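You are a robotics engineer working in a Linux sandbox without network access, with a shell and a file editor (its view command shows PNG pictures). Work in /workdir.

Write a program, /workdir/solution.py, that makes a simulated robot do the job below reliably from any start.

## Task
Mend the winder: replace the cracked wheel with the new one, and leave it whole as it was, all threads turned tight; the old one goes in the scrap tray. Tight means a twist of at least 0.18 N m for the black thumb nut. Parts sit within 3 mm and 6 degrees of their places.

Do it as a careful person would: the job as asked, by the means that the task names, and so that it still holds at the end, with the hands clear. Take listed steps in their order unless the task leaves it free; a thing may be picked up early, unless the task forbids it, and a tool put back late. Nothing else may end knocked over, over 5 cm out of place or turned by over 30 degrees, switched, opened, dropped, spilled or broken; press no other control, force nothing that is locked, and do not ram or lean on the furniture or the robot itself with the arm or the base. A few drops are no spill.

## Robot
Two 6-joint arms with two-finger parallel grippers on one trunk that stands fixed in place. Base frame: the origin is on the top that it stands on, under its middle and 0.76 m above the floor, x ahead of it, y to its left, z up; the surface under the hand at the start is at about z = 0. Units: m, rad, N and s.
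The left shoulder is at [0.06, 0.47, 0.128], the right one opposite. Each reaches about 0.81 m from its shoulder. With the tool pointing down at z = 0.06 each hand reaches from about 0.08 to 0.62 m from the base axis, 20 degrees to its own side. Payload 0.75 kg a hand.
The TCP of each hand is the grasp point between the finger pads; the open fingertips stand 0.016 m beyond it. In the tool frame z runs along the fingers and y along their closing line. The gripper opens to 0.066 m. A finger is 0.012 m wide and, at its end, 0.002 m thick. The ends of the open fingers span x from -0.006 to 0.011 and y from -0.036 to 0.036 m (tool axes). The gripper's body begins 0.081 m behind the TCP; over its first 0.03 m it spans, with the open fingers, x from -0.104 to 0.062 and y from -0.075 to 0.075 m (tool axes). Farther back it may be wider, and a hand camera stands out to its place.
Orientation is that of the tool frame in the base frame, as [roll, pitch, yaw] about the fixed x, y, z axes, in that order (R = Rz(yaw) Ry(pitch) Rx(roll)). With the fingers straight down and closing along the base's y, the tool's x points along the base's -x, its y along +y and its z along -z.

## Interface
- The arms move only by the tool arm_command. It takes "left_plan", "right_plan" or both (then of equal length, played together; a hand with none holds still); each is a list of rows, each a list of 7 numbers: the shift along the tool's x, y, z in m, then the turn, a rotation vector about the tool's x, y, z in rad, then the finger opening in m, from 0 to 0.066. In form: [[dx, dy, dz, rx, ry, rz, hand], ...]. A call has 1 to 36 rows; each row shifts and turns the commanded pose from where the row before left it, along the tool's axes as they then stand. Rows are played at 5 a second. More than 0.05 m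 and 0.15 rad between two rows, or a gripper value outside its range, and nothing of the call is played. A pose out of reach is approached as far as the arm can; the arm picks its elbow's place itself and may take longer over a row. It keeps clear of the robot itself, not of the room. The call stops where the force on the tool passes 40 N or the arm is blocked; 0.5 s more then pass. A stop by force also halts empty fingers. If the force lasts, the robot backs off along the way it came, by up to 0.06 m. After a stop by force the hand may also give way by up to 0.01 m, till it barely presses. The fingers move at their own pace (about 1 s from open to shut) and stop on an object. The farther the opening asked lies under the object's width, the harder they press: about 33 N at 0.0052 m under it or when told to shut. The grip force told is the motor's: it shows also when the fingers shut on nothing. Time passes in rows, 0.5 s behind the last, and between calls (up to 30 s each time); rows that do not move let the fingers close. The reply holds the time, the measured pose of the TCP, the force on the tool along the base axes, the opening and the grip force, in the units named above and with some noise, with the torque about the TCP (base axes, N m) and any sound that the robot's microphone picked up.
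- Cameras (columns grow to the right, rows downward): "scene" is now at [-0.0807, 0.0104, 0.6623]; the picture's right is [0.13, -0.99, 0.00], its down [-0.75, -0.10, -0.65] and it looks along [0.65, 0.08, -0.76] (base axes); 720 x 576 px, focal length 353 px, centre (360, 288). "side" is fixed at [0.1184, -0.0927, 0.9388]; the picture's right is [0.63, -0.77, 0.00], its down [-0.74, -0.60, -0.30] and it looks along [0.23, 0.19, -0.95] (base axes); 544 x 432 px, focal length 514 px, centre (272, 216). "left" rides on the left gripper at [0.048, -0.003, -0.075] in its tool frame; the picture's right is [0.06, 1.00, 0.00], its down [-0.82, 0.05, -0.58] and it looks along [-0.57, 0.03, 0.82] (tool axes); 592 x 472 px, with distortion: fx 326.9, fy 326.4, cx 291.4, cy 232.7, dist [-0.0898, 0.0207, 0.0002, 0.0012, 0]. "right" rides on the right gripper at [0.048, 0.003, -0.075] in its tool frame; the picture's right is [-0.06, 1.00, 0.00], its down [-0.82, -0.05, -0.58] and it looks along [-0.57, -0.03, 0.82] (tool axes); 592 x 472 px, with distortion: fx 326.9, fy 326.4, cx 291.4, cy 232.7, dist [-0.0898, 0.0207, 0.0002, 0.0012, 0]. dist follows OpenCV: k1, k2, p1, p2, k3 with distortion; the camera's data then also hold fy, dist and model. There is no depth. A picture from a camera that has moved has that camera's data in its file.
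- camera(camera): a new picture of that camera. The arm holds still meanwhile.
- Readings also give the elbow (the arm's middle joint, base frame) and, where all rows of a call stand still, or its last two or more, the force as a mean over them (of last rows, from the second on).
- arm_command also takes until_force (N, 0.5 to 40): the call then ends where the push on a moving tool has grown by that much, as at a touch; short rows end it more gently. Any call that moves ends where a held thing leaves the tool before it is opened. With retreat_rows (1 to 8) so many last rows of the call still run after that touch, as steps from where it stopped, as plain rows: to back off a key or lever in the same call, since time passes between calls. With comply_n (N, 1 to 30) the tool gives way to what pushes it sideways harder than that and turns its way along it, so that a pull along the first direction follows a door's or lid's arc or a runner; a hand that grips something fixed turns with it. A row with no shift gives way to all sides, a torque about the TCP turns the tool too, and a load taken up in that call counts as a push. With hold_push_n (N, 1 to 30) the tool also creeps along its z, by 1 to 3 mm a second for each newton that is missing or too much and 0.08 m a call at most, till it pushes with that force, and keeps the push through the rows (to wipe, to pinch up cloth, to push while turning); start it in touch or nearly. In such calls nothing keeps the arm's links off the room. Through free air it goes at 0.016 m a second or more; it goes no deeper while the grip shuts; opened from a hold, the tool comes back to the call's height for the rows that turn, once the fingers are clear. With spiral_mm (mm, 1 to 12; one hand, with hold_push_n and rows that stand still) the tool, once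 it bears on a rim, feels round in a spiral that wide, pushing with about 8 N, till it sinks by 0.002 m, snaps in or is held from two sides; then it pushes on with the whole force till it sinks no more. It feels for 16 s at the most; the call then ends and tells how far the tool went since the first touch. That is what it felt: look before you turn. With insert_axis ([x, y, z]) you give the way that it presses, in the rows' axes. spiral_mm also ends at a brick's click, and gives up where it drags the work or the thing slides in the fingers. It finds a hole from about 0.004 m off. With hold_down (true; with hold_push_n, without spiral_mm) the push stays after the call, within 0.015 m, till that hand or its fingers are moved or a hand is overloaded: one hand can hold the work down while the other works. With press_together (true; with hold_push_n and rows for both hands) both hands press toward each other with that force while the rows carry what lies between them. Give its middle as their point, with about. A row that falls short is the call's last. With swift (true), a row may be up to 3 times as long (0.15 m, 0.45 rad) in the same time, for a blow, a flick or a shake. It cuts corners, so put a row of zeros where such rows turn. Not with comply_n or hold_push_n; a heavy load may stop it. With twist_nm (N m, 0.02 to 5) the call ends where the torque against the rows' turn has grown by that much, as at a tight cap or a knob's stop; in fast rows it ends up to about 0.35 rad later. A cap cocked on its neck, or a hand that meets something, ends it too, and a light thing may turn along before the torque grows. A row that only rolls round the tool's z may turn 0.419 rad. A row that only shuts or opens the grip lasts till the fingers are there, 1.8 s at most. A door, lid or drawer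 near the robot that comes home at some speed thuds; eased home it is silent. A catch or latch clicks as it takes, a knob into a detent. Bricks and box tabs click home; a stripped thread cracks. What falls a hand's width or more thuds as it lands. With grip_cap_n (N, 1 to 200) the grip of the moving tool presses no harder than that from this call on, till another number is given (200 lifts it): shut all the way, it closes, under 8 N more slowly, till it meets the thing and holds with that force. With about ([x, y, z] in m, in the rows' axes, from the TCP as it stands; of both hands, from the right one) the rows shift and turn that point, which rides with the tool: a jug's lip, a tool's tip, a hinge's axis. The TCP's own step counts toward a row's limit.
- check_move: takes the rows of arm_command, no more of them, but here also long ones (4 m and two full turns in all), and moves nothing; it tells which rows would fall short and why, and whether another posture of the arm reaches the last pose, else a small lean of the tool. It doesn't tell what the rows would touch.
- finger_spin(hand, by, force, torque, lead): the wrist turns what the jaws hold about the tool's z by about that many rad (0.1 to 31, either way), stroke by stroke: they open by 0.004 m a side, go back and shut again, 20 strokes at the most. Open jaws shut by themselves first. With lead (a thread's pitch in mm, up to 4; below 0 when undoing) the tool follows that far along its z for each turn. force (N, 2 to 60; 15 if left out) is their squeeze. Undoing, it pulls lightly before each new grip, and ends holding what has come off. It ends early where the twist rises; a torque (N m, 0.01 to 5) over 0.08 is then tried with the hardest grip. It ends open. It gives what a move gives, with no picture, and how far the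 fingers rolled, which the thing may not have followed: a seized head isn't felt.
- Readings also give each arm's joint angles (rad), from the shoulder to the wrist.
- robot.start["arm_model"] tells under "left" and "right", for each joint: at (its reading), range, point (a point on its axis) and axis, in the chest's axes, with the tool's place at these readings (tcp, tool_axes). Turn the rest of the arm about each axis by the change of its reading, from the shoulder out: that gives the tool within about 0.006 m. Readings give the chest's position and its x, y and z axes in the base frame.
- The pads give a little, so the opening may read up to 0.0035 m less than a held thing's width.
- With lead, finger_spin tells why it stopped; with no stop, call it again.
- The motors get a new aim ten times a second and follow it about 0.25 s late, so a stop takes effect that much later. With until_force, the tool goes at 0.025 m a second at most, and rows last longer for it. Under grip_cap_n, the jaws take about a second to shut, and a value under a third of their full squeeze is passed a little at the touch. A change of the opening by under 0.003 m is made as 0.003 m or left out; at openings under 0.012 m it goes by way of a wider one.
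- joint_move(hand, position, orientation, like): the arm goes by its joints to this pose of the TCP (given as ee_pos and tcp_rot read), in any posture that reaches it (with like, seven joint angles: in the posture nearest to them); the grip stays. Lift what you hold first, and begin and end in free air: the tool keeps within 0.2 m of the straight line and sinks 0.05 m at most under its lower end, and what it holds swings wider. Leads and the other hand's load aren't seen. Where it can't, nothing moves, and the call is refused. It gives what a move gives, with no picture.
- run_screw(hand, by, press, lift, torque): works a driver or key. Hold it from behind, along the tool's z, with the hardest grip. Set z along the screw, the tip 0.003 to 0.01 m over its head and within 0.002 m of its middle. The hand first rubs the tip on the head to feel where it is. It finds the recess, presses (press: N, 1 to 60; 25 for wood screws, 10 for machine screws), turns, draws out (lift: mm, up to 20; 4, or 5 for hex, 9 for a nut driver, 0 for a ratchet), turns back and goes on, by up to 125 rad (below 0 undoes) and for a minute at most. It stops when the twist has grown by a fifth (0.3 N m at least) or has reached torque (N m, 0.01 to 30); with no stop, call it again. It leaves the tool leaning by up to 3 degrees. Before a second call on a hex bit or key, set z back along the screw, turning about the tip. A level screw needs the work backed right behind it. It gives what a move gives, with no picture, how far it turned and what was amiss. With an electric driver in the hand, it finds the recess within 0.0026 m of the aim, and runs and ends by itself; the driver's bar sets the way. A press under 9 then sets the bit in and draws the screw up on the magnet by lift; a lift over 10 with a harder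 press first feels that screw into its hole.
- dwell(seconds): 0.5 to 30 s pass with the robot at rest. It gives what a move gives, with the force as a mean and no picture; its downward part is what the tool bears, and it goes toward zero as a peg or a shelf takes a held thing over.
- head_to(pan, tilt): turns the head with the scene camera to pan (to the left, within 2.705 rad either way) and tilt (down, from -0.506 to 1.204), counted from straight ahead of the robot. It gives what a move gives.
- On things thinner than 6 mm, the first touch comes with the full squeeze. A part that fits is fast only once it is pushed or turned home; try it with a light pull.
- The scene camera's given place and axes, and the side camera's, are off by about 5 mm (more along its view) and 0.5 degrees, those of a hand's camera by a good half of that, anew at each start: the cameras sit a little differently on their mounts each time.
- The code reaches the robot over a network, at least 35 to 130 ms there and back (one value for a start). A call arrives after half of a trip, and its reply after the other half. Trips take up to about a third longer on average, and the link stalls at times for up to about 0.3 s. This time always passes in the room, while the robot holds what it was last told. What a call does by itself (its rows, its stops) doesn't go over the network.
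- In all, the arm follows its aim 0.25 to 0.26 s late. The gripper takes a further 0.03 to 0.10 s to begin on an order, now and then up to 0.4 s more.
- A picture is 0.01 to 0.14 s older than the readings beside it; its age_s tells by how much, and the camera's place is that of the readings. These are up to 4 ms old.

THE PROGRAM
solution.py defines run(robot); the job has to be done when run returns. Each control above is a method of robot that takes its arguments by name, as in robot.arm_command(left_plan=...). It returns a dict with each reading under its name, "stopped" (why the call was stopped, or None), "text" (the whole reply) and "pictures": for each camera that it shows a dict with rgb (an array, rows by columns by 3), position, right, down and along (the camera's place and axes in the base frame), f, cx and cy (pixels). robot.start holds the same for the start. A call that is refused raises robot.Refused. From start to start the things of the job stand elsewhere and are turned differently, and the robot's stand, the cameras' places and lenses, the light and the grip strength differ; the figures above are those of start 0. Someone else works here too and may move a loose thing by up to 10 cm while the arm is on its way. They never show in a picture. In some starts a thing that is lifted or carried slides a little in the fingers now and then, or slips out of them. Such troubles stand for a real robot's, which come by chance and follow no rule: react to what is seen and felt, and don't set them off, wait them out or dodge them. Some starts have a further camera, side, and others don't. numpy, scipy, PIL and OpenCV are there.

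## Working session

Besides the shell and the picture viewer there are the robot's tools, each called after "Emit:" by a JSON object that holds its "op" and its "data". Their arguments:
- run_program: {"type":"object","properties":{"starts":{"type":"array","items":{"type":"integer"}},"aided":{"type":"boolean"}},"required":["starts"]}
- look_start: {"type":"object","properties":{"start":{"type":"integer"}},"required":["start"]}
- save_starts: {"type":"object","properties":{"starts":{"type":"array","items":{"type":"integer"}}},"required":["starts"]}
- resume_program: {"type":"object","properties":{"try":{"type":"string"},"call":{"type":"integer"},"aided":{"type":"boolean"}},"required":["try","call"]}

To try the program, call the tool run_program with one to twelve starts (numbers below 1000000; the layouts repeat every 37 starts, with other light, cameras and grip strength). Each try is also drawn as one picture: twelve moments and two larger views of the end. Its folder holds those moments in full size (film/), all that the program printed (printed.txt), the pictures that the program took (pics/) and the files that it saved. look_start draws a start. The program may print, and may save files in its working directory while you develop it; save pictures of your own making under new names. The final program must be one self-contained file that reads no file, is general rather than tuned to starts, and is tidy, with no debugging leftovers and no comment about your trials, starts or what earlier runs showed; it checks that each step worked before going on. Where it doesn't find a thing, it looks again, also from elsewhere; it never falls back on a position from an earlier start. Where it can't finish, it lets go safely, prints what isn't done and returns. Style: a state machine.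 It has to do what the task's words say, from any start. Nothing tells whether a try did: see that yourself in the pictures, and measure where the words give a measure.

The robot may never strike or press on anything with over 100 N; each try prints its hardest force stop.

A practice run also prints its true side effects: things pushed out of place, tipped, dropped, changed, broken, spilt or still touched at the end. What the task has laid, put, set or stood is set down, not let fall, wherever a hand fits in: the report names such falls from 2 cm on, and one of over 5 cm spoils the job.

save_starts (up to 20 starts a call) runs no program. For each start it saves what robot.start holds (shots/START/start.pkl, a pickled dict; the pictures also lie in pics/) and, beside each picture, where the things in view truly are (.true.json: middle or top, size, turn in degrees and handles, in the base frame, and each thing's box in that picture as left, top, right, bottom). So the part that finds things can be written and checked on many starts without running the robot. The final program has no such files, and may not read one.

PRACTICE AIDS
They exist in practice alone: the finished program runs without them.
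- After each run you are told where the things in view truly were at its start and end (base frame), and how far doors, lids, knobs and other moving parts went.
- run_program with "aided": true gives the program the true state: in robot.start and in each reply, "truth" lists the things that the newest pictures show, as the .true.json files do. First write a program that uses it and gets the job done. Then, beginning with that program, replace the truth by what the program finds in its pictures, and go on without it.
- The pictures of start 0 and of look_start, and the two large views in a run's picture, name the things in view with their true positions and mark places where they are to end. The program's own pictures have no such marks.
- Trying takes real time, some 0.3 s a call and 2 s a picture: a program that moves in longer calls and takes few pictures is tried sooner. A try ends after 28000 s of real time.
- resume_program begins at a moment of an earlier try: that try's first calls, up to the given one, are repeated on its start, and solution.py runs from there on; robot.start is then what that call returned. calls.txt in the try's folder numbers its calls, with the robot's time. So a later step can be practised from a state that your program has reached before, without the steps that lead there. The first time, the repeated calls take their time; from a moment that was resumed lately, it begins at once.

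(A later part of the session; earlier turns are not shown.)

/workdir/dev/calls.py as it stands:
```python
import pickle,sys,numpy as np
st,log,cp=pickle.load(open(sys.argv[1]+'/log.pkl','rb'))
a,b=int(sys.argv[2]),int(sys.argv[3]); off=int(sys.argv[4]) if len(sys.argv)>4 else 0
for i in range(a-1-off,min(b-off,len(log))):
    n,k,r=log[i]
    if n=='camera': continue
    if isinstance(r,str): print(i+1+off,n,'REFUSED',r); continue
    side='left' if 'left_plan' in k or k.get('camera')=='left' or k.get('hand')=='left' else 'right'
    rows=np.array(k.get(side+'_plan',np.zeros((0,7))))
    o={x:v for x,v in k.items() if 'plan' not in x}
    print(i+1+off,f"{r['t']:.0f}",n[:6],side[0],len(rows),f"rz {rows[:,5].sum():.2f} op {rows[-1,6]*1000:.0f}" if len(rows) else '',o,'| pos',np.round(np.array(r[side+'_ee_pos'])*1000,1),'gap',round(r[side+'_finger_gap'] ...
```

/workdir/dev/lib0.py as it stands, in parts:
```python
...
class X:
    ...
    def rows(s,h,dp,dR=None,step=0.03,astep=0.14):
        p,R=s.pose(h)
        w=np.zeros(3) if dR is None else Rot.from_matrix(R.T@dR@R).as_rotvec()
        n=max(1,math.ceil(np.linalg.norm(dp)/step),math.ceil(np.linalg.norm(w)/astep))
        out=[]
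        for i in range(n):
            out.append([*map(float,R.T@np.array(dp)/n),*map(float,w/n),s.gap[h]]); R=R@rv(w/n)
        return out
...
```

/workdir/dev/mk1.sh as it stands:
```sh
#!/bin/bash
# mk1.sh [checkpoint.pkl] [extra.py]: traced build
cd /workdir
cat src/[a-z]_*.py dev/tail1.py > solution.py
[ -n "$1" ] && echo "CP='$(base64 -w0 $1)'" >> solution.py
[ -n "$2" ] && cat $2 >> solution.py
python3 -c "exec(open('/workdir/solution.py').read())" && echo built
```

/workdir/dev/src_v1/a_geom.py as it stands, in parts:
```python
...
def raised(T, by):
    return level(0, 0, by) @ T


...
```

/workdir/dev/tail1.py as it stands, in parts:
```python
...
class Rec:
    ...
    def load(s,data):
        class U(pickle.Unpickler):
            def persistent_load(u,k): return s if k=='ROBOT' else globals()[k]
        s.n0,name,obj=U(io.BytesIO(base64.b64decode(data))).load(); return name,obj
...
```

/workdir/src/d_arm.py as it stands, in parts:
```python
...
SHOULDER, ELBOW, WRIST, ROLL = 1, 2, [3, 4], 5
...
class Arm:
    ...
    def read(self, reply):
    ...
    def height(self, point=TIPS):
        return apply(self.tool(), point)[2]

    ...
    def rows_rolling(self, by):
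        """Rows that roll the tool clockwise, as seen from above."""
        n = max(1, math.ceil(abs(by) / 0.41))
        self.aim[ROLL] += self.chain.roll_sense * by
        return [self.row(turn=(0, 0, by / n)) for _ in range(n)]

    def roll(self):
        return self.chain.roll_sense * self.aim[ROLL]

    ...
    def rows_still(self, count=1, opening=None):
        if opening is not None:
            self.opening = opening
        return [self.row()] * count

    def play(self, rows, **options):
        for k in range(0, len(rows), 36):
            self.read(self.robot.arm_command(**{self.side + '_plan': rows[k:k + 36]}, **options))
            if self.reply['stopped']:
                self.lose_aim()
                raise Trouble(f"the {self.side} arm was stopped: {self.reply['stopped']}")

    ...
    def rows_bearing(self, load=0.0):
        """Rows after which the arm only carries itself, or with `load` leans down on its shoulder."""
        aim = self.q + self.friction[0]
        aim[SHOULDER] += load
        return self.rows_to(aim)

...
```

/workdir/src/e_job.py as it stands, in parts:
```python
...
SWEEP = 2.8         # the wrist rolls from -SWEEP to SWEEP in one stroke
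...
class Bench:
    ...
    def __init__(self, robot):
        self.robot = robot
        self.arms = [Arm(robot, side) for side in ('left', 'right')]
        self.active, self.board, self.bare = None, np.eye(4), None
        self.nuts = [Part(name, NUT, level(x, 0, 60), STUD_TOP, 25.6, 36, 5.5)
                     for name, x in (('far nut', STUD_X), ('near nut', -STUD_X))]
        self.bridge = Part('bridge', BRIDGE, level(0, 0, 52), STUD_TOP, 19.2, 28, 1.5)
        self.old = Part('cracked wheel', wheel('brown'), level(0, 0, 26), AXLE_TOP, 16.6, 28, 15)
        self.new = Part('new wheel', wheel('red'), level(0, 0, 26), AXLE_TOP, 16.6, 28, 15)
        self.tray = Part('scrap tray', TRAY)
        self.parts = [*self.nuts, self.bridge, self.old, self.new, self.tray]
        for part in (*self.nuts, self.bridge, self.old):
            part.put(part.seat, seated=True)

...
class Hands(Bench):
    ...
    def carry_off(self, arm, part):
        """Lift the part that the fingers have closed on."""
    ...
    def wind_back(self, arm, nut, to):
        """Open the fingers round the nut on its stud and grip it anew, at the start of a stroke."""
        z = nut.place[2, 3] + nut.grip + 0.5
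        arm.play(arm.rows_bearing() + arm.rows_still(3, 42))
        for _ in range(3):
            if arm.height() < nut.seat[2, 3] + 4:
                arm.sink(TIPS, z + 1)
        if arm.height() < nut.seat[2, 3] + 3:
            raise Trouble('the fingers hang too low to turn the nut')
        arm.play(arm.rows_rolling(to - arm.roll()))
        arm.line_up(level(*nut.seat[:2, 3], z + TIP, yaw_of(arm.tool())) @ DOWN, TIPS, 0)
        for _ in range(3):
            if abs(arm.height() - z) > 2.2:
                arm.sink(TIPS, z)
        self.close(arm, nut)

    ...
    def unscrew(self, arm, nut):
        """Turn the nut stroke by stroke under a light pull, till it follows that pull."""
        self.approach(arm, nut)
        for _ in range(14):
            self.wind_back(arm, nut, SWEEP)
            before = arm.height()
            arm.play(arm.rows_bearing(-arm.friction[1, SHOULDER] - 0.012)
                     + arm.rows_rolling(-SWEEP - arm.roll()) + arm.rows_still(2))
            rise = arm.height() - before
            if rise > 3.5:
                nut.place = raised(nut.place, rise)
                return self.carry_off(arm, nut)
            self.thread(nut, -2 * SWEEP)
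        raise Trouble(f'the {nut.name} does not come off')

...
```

View /workdir/dev/a.png

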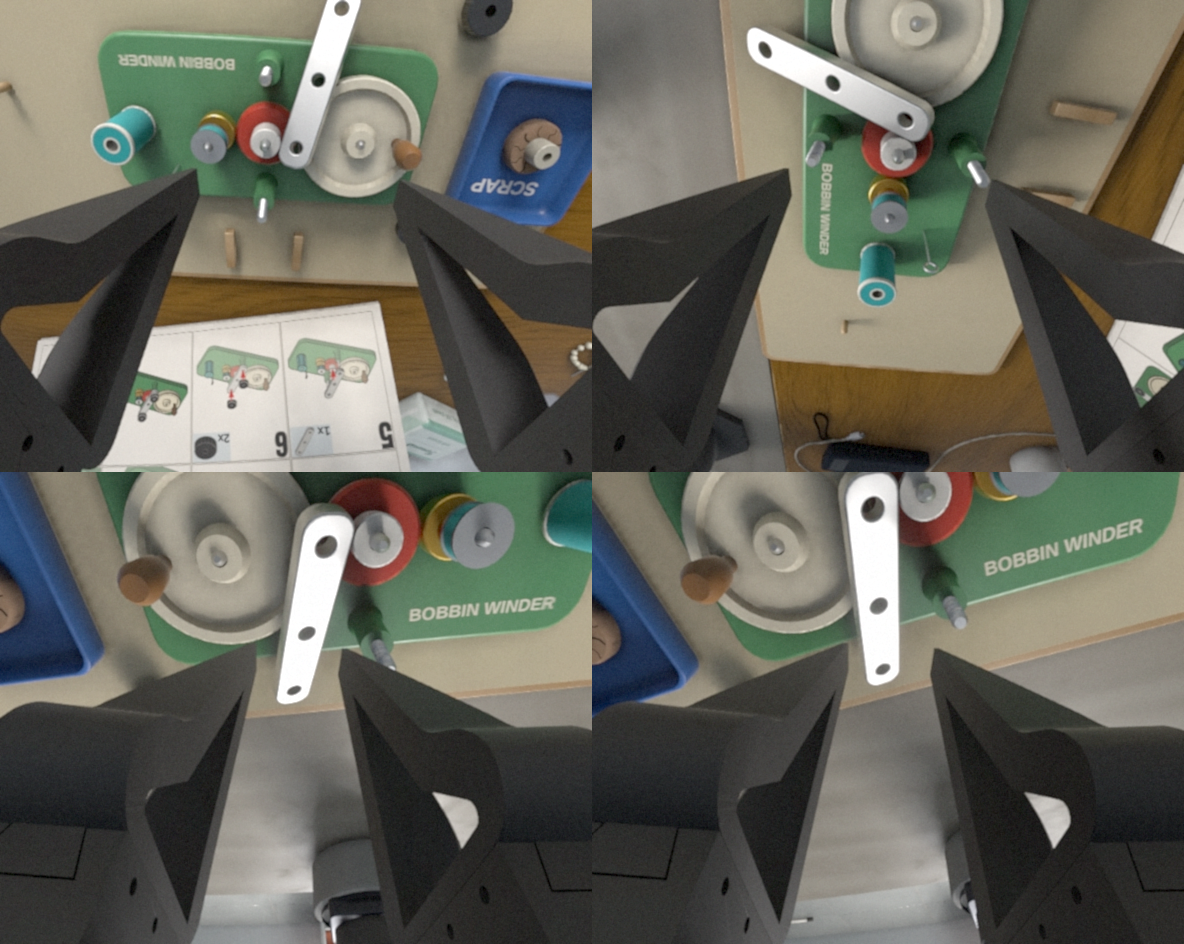

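```bash
cd /workdir; grep "held \[\|carry_off" runs/018_start8/trace.txt | sed 's/look.*tip/tip/' | cut -c1-140; echo; sed -n '/unscrew left far/,/TROUBLE/p' runs/018_start13/trace.txt | grep "close" | cut -c1-100; python3 dev/calls.py runs/018_start13 60 97 | grep "rz -5" | cut -c1-120
```

```text
  56   130  carry_off left far nut
  58   132   tip [41.8 -0.8 99.6] yaw 1.84 tilt 0.9 gap 25.1 held [-3.1  0.   4.3] [-0.2 -0.7 -0. ]
  61   138  tip [ 82.1 122.2  29.4] yaw 0.79 tilt 0.8 gap 24.7 held [-3.7  0.1  4.6] [-0.2 -0.6 -0. ]
 111   250  carry_off left near nut
 113   252   tip [-39.9  -0.6  93.4] yaw 1.69 tilt 1.4 gap 24.7 held [-3.   0.2  3.7] [-0.9 -1.2 -0. ]
 116   258  tip [-81.3 125.7  28.1] yaw 1.57 tilt 1.3 gap 24.7 held [-3.3  0.2  4.1] [-0.9 -1.1 -0. ]
 132   283 carry_off left bridge
 134   286  tip [ 2.  -0.9 85.1] yaw 0.00 tilt 0.5 gap 19.4 held [ 0.2  0.1 -1. ] [-0.3  0.3 -0.1]
 137   293  tip [-88.6  29.   20.6] yaw -1.57 tilt 0.2 gap 19.4 held [-0.2 -0.  -0.3] [-0.3 -0.1 -0. ]
 152   316 carry_off left cracked wheel
 154   319  tip [  0.3  -1.4 100.1] yaw -1.57 tilt 0.9 gap 16.7 held [ 0.1  0.  -2.7] [-0.4 -0.6 -0. ]
 156   324 tip [  6.1 193.3 105. ] yaw 0.00 tilt 1.1 gap 16.7 held [ 0.1  0.  -2.5] [-0.3 -0.8 -0. ]
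 158   327  tip [  4.3 193.1  38. ] yaw 0.00 tilt 1.1 gap 16.7 held [ 0.2  0.  -2.6] [-0.2 -1.  -0. ]
 181   370 carry_off right new wheel
 183   374  tip [ -16.6 -186.9  103.5] yaw -1.57 tilt 0.9 gap 16.7 held [-0.2 -0.4  1.3] [ 0.7 -0.8 -0. ]
 185   380   tip [  1.2   1.1 101.4] yaw 1.18 tilt 1.1 gap 16.7 held [ 0.4 -0.1  5.2] [ 0.7 -0.7  0. ]
 187   382   tip [ 0.9  1.4 86.8] yaw 1.18 tilt 1.1 gap 16.7 held [ 0.3 -0.   5.5] [ 0.6 -0.6 -0. ]
 205   409 carry_off right bridge
 207   414  tip [-85.6  35.8  86.9] yaw 1.57 tilt 0.4 gap 19.4 held [ 0.5 -0.   0.1] [-0.1 -0.3  0.2]

  24    48  close: tip [41.7 -0.4 66.6] yaw 2.59 tilt 0.3 gap 25.7 roll 2.79 M 0.00
  29    61  close: tip [41.9 -0.4 67.8] yaw 2.59 tilt 0.5 gap 25.2 roll 2.78 M -0.01
  34    73  close: tip [42.  -0.6 69.4] yaw 2.59 tilt 0.6 gap 24.7 roll 2.78 M 0.01
  39    86  close: tip [41.6 -0.3 70.5] yaw 2.59 tilt 0.7 gap 24.8 roll 2.79 M 0.02
  45   100  close: tip [42.  -0.5 71.7] yaw 2.59 tilt 1.0 gap 25.2 roll 2.79 M 0.06
  50   112  close: tip [41.6 -0.5 71.1] yaw 2.58 tilt 0.9 gap 25.0 roll 2.79 M 0.02
  55   124  close: tip [40.9  0.3 72.4] yaw 2.59 tilt 0.7 gap 25.3 roll 2.78 M -0.02
  60   136  close: tip [41.6 -1.  71.6] yaw 2.60 tilt 1.0 gap 25.2 roll 2.78 M 0.01
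  67   152  close: tip [40.2  0.  72.7] yaw 2.60 tilt 0.7 gap 25.2 roll 2.77 M -0.01
  74   168  close: tip [41.6  0.3 71.1] yaw 2.59 tilt 0.4 gap 25.5 roll 2.79 M -0.01
  79   180  close: tip [41.3  0.1 74.1] yaw 2.59 tilt 0.6 gap 25.7 roll 2.78 M 0.02
  84   192  close: tip [41.8  0.  71. ] yaw 2.58 tilt 0.3 gap 25.7 roll 2.79 M 0.05
  90   207  close: tip [41.9 -0.1 72.4] yaw 2.58 tilt 0.4 gap 25.8 roll 2.79 M 0.01
  96   221  close: tip [41.2 -0.  71.6] yaw 2.57 tilt 0.2 gap 25.8 roll 2.80 M 0.00
 120   264  close: tip [41.1  0.  73.1] yaw 2.58 tilt 0.2 gap 25.7 roll 2.79 M -0.01
 143   305  close: tip [-40.8   0.1  65.4] yaw 2.42 tilt 0.1 gap 25.7 roll 2.80 M -0.02
 147   316  close: tip [-41.    0.3  66.7] yaw 2.42 tilt 0.1 gap 25.8 roll 2.80 M -0.05
 152   328  close: tip [-40.6  -0.   68.2] yaw 2.44 tilt 0.2 gap 25.8 roll 2.78 M -0.00
 156   338  close: tip [-40.1  -0.4  69.6] yaw 2.42 tilt 0.4 gap 25.3 roll 2.80 M 0.00
 162   353  close: tip [-40.2  -0.4  71.6] yaw 2.44 tilt 0.8 gap 24.7 roll 2.79 M -0.02
 167   365  close: tip [-40.4  -0.4  72.5] yaw 2.44 tilt 1.1 gap 24.8 roll 2.79 M -0.02
 172   377  close: tip [-41.1   0.4  72. ] yaw 2.43 tilt 0.7 gap 25.3 roll 2.79 M 0.01
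 194   421 close: tip [ 1.4 -0.3 55.1] yaw 0.01 tilt 0.2 gap 19.2 roll -0.98 M 0.02
 214   454 close: tip [-0.  -2.7 40.2] yaw -1.57 tilt 0.2 gap 16.7 roll 0.58 M -0.00
 241   504 close: tip [ -19.2 -186.9   24.3] yaw -1.57 tilt 0.4 gap 16.7 roll 2.53 M -0.02
 266   561 close: tip [ -82.  -117.6   23.5] yaw -2.36 tilt 1.4 gap 16.7 roll 1.11 M -0.02
 289   601 close: tip [-90.3 155.8  11.9] yaw -1.57 tilt 1.1 gap 19.2 roll 0.65 M -0.02
 315   646 close: tip [-85.    4.8  15.7] yaw 3.14 tilt 0.2 gap 25.7 roll 1.99 M 0.01
 340   693  close: tip [40.9  0.4 71.3] yaw 1.88 tilt 0.3 gap 25.7 roll -2.79 M -0.03
 359   712  close: tip [41.3 -0.2 71.2] yaw 1.89 tilt 0.3 gap 25.8 roll -2.80 M -0.03
 378   731  close: tip [41.7 -1.  71.6] yaw 1.89 tilt 0.5 gap 25.7 roll -2.80 M 0.05
 398   752  close: tip [41.4 -0.2 71.6] yaw 1.88 tilt 1.0 gap 25.5 roll -2.79 M 0.00
 419   775  close: tip [41.3 -0.  67.9] yaw 1.88 tilt 0.5 gap 24.8 roll -2.79 M 0.02
 439   796  close: tip [41.6 -0.6 68.7] yaw 1.88 tilt 0.8 gap 25.0 roll -2.79 M 0.01
 467   832  close: tip [41.4  0.5 65.9] yaw 1.87 tilt 0.5 gap 25.0 roll -2.78 M 0.05
 486   853  close: tip [41.8 -0.3 66.3] yaw 1.88 tilt 0.5 gap 25.7 roll -2.79 M 0.08
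 503   881 close: tip [-88.2  53.4  14.7] yaw 2.75 tilt 0.5 gap 24.8 roll 2.44 M -0.01
 527   923  close: tip [-40.6  -0.9  73.5] yaw 1.72 tilt 1.4 gap 25.3 roll -2.78 M -0.01
 559   967  close: tip [-40.8  -0.   70.2] yaw 1.72 tilt 0.5 gap 25.8 roll -2.78 M -0.05
 581   992  close: tip [-40.8   0.2  69.3] yaw 1.73 tilt 0.4 gap 25.8 roll -2.78 M 0.04
 600  1012  close: tip [-40.5  -0.2  68.5] yaw 1.74 tilt 0.5 gap 25.5 roll -2.80 M 0.01
 619  1031  close: tip [-40.3  -0.8  67.5] yaw 1.74 tilt 0.4 gap 25.0 roll -2.80 M 0.01
 640  1053  close: tip [-40.5   0.3  66.4] yaw 1.73 tilt 0.9 gap 25.7 roll -2.79 M 0.02
 659  1072  close: tip [-40.3  -0.4  65.3] yaw 1.74 tilt 0.9 gap 25.8 roll -2.80 M -0.07
 680  1094  close: tip [-40.5  -0.1  64.2] yaw 1.74 tilt 1.1 gap 24.8 roll -2.80 M 0.05
61 140 arm_co l 17 rz -5.58 op 0 {} | pos [352.4 100.5  93.7] gap 25.2 F 32.7 M -0.06 roll 2.794 
68 156 arm_co l 17 rz -5.57 op 0 {} | pos [351.8 102.   94.8] gap 25.2 F 33.9 M -0.05 roll 2.796 
75 172 arm_co l 17 rz -5.58 op 0 {} | pos [352.2 101.2  92.6] gap 25.5 F 32.4 M -0.02 roll 2.796 
80 184 arm_co l 17 rz -5.58 op 0 {} | pos [351.9 101.2  95.7] gap 25.7 F 33.3 M -0.03 roll 2.796 
85 196 arm_co l 17 rz -5.59 op 0 {} | pos [352.3 100.9  93.1] gap 25.7 F 33.2 M -0.03 roll 2.791 
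91 210 arm_co l 17 rz -5.58 op 0 {} | pos [351.5 100.8  93.3] gap 25.8 F 33.0 M -0.03 roll 2.793 
97 225 arm_co l 17 rz -5.59 op 0 {} | pos [351.8 101.   93. ] gap 25.8 F 32.9 M -0.06 roll 2.793 
```

```bash
cd /workdir; cat > dev/rises.py <<'E'
import pickle,sys,glob,numpy as np
for run in sorted(sum((glob.glob(f'/workdir/runs/{a}*') for a in sys.argv[1:]),[])):
    st,log,cp=pickle.load(open(run+'/log.pkl','rb')); out=[]; last=0
    for i,(n,k,r) in enumerate(log):
        if n!='arm_command' or isinstance(r,str): continue
        side='left' if 'left_plan' in k else 'right'; rows=np.array(k[side+'_plan'])
        if rows[:,5].sum()<-5 and rows[-1,6]==0 and log[i-1][0]=='arm_command':
            p=log[i-1][2]
            if i-last>22: out.append('|')
            last=i; out.append(f"{1000*(r[side+'_ee_pos'][2]-p[side+'_ee_pos'][2]):.1f}({r[side+'_contact_force'][2]:.0f})")
    print(run[-12:],' '.join(out))
E
python3 dev/rises.py 017_start[1246] 018
```

```text
s/017_start1 | 1.5(-2) 1.4(-8) 1.4(-14) 1.2(-4) 1.5(-2) 1.6(-11) 3.6(-2) | 1.6(-2) 1.4(-7) 1.4(-10) 1.7(-10) 2.1(-6) 1.1(-4) 6.8(-1)
/017_start13 
s/017_start2 | 1.4(-9) 1.1(-10) 0.7(-6) 1.4(-3) 1.5(-5) 1.4(-8) 5.3(-3) | 1.2(-3) 1.5(-4) 1.1(-1) 1.4(-6) 1.1(-4) 1.3(1) 5.7(-3)
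s/017_start4 | 1.2(-8) 1.2(-12) 1.3(-8) 1.2(-2) 1.6(-5) 1.4(-6) 4.7(-2) | 1.7(-8) 1.3(-8) 2.0(-6) 1.7(-10) 1.5(-5) 1.7(-4) 6.4(0)
s/017_start6 1.4(-8) 1.1(-5) 1.0(-6) 1.6(-9) 1.5(-6) 1.1(-5) 4.1(0) | 1.3(-0) 1.6(-5) 2.0(-7) 1.4(-6) 1.5(-12) 1.8(-5) 6.3(-1)
s/018_start1 | 1.2(-10) 1.5(-4) 1.5(-6) 1.3(-3) 1.5(-2) 1.8(-8) 5.5(-1) | 2.1(-8) 1.1(-10) 0.9(-7) 1.2(-8) 1.2(-7) 1.8(-13) 5.5(-2)
/018_start10 | 1.5(-8) 1.1(-14) 1.6(-14) 1.6(-15) 1.3(-10) 1.2(-11) 7.3(-4) | 1.6(-8) 1.1(-6) 1.3(-11) 1.3(-9) 1.0(-7) 1.4(-11) 6.6(-4)
/018_start12 1.5(-8) 1.7(-5) 2.3(-3) 1.7(-6) 1.3(-8) 1.2(-9) 5.4(-2) | 1.6(-11) 1.3(-6) 1.6(-0) 1.5(-2) 1.8(-11) 1.7(-8) 5.8(-3)
/018_start13 | 0.9(-3) 1.6(-7) 1.3(-10) 1.4(-5) 1.2(-5) 1.0(-1) 2.1(-3) 3.0(-3) 3.2(-1) 2.5(-2) 2.6(-2) 3.1(-3) 2.1(-2) 2.6(-2) | 5.3(-1) | 1.4(-7) 1.0(-5) 1.4(-9) 1.6(-8) 1.3(-9) 1.5(-5) 5.4(-2)
s/018_start3 | 1.2(-2) 1.9(-16) 1.5(-10) 1.6(-0) 1.7(-7) 1.8(-10) 5.4(1) | 1.4(-6) 1.5(-8) 1.6(0) 1.3(-7) 1.5(-3) 1.4(-7) 6.2(-0)
s/018_start7 | 1.9(-6) 2.0(-5) 1.7(-15) 1.2(-1) 1.2(-14) 1.3(-7) 6.9(-0) | 1.3(-15) 1.3(-10) 1.8(-8) 1.8(-10) 1.4(-6) 1.6(-8) 7.1(-2)
s/018_start8 | 1.5(-12) 1.3(-1) 1.7(-13) 1.5(-0) 1.8(-5) 1.5(-1) 5.0(-1) | 1.4(-10) 1.4(-4) 1.5(-14) 1.8(-10) 1.6(-10) 1.6(-9) 6.3(-3)
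s/018_start9 | 1.1(0) 1.5(-13) 0.9(-6) 1.2(-9) 1.5(-14) 1.0(-11) 7.6(-1) | 1.0(-9) 1.0(-11) 1.6(-13) 1.5(-12) 1.4(-3) 1.4(-4) 6.1(-3)
```

```bash
cd /workdir; python3 - <<'E'
p='src/e_job.py'; s=open(p).read()
s=s.replace('''            before = arm.height()
            arm.play(arm.rows_bearing(-arm.friction[1, SHOULDER] - 0.012)
                     + arm.rows_rolling(-SWEEP - arm.roll()) + arm.rows_still(2))
            rise = arm.height() - before
            if rise > 3.5:
                nut.place = raised(nut.place, rise)
                return self.carry_off(arm, nut)
''','''            before, pull = arm.height(), -arm.friction[1, SHOULDER] - 0.012
            arm.play(arm.rows_bearing(pull) + arm.rows_rolling(-SWEEP - arm.roll()) + arm.rows_still(2))
            for _ in range(2):
                if 1.8 < arm.height() - before < 4.5:
                    arm.play(arm.rows_bearing(pull - 0.003) + arm.rows_still(2))
            if arm.height() - before > 4:
                nut.place = raised(nut.place, arm.height() - before)
                return self.carry_off(arm, nut)
''')
s=s.replace("z = nut.place[2, 3] + nut.grip + 0.5","z = max(nut.place[2, 3] + nut.grip - 0.5, nut.seat[2, 3] + 6)")
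s=s.replace("STUD_TOP, 25.6, 36, 5.5)","STUD_TOP, 25.6, 36, 4.5)").replace("AXLE_TOP, 16.6, 28, 15)","AXLE_TOP, 16.6, 28, 13.5)")
open(p,'w').write(s)
E
dev/mk1.sh
```

```text
built
```

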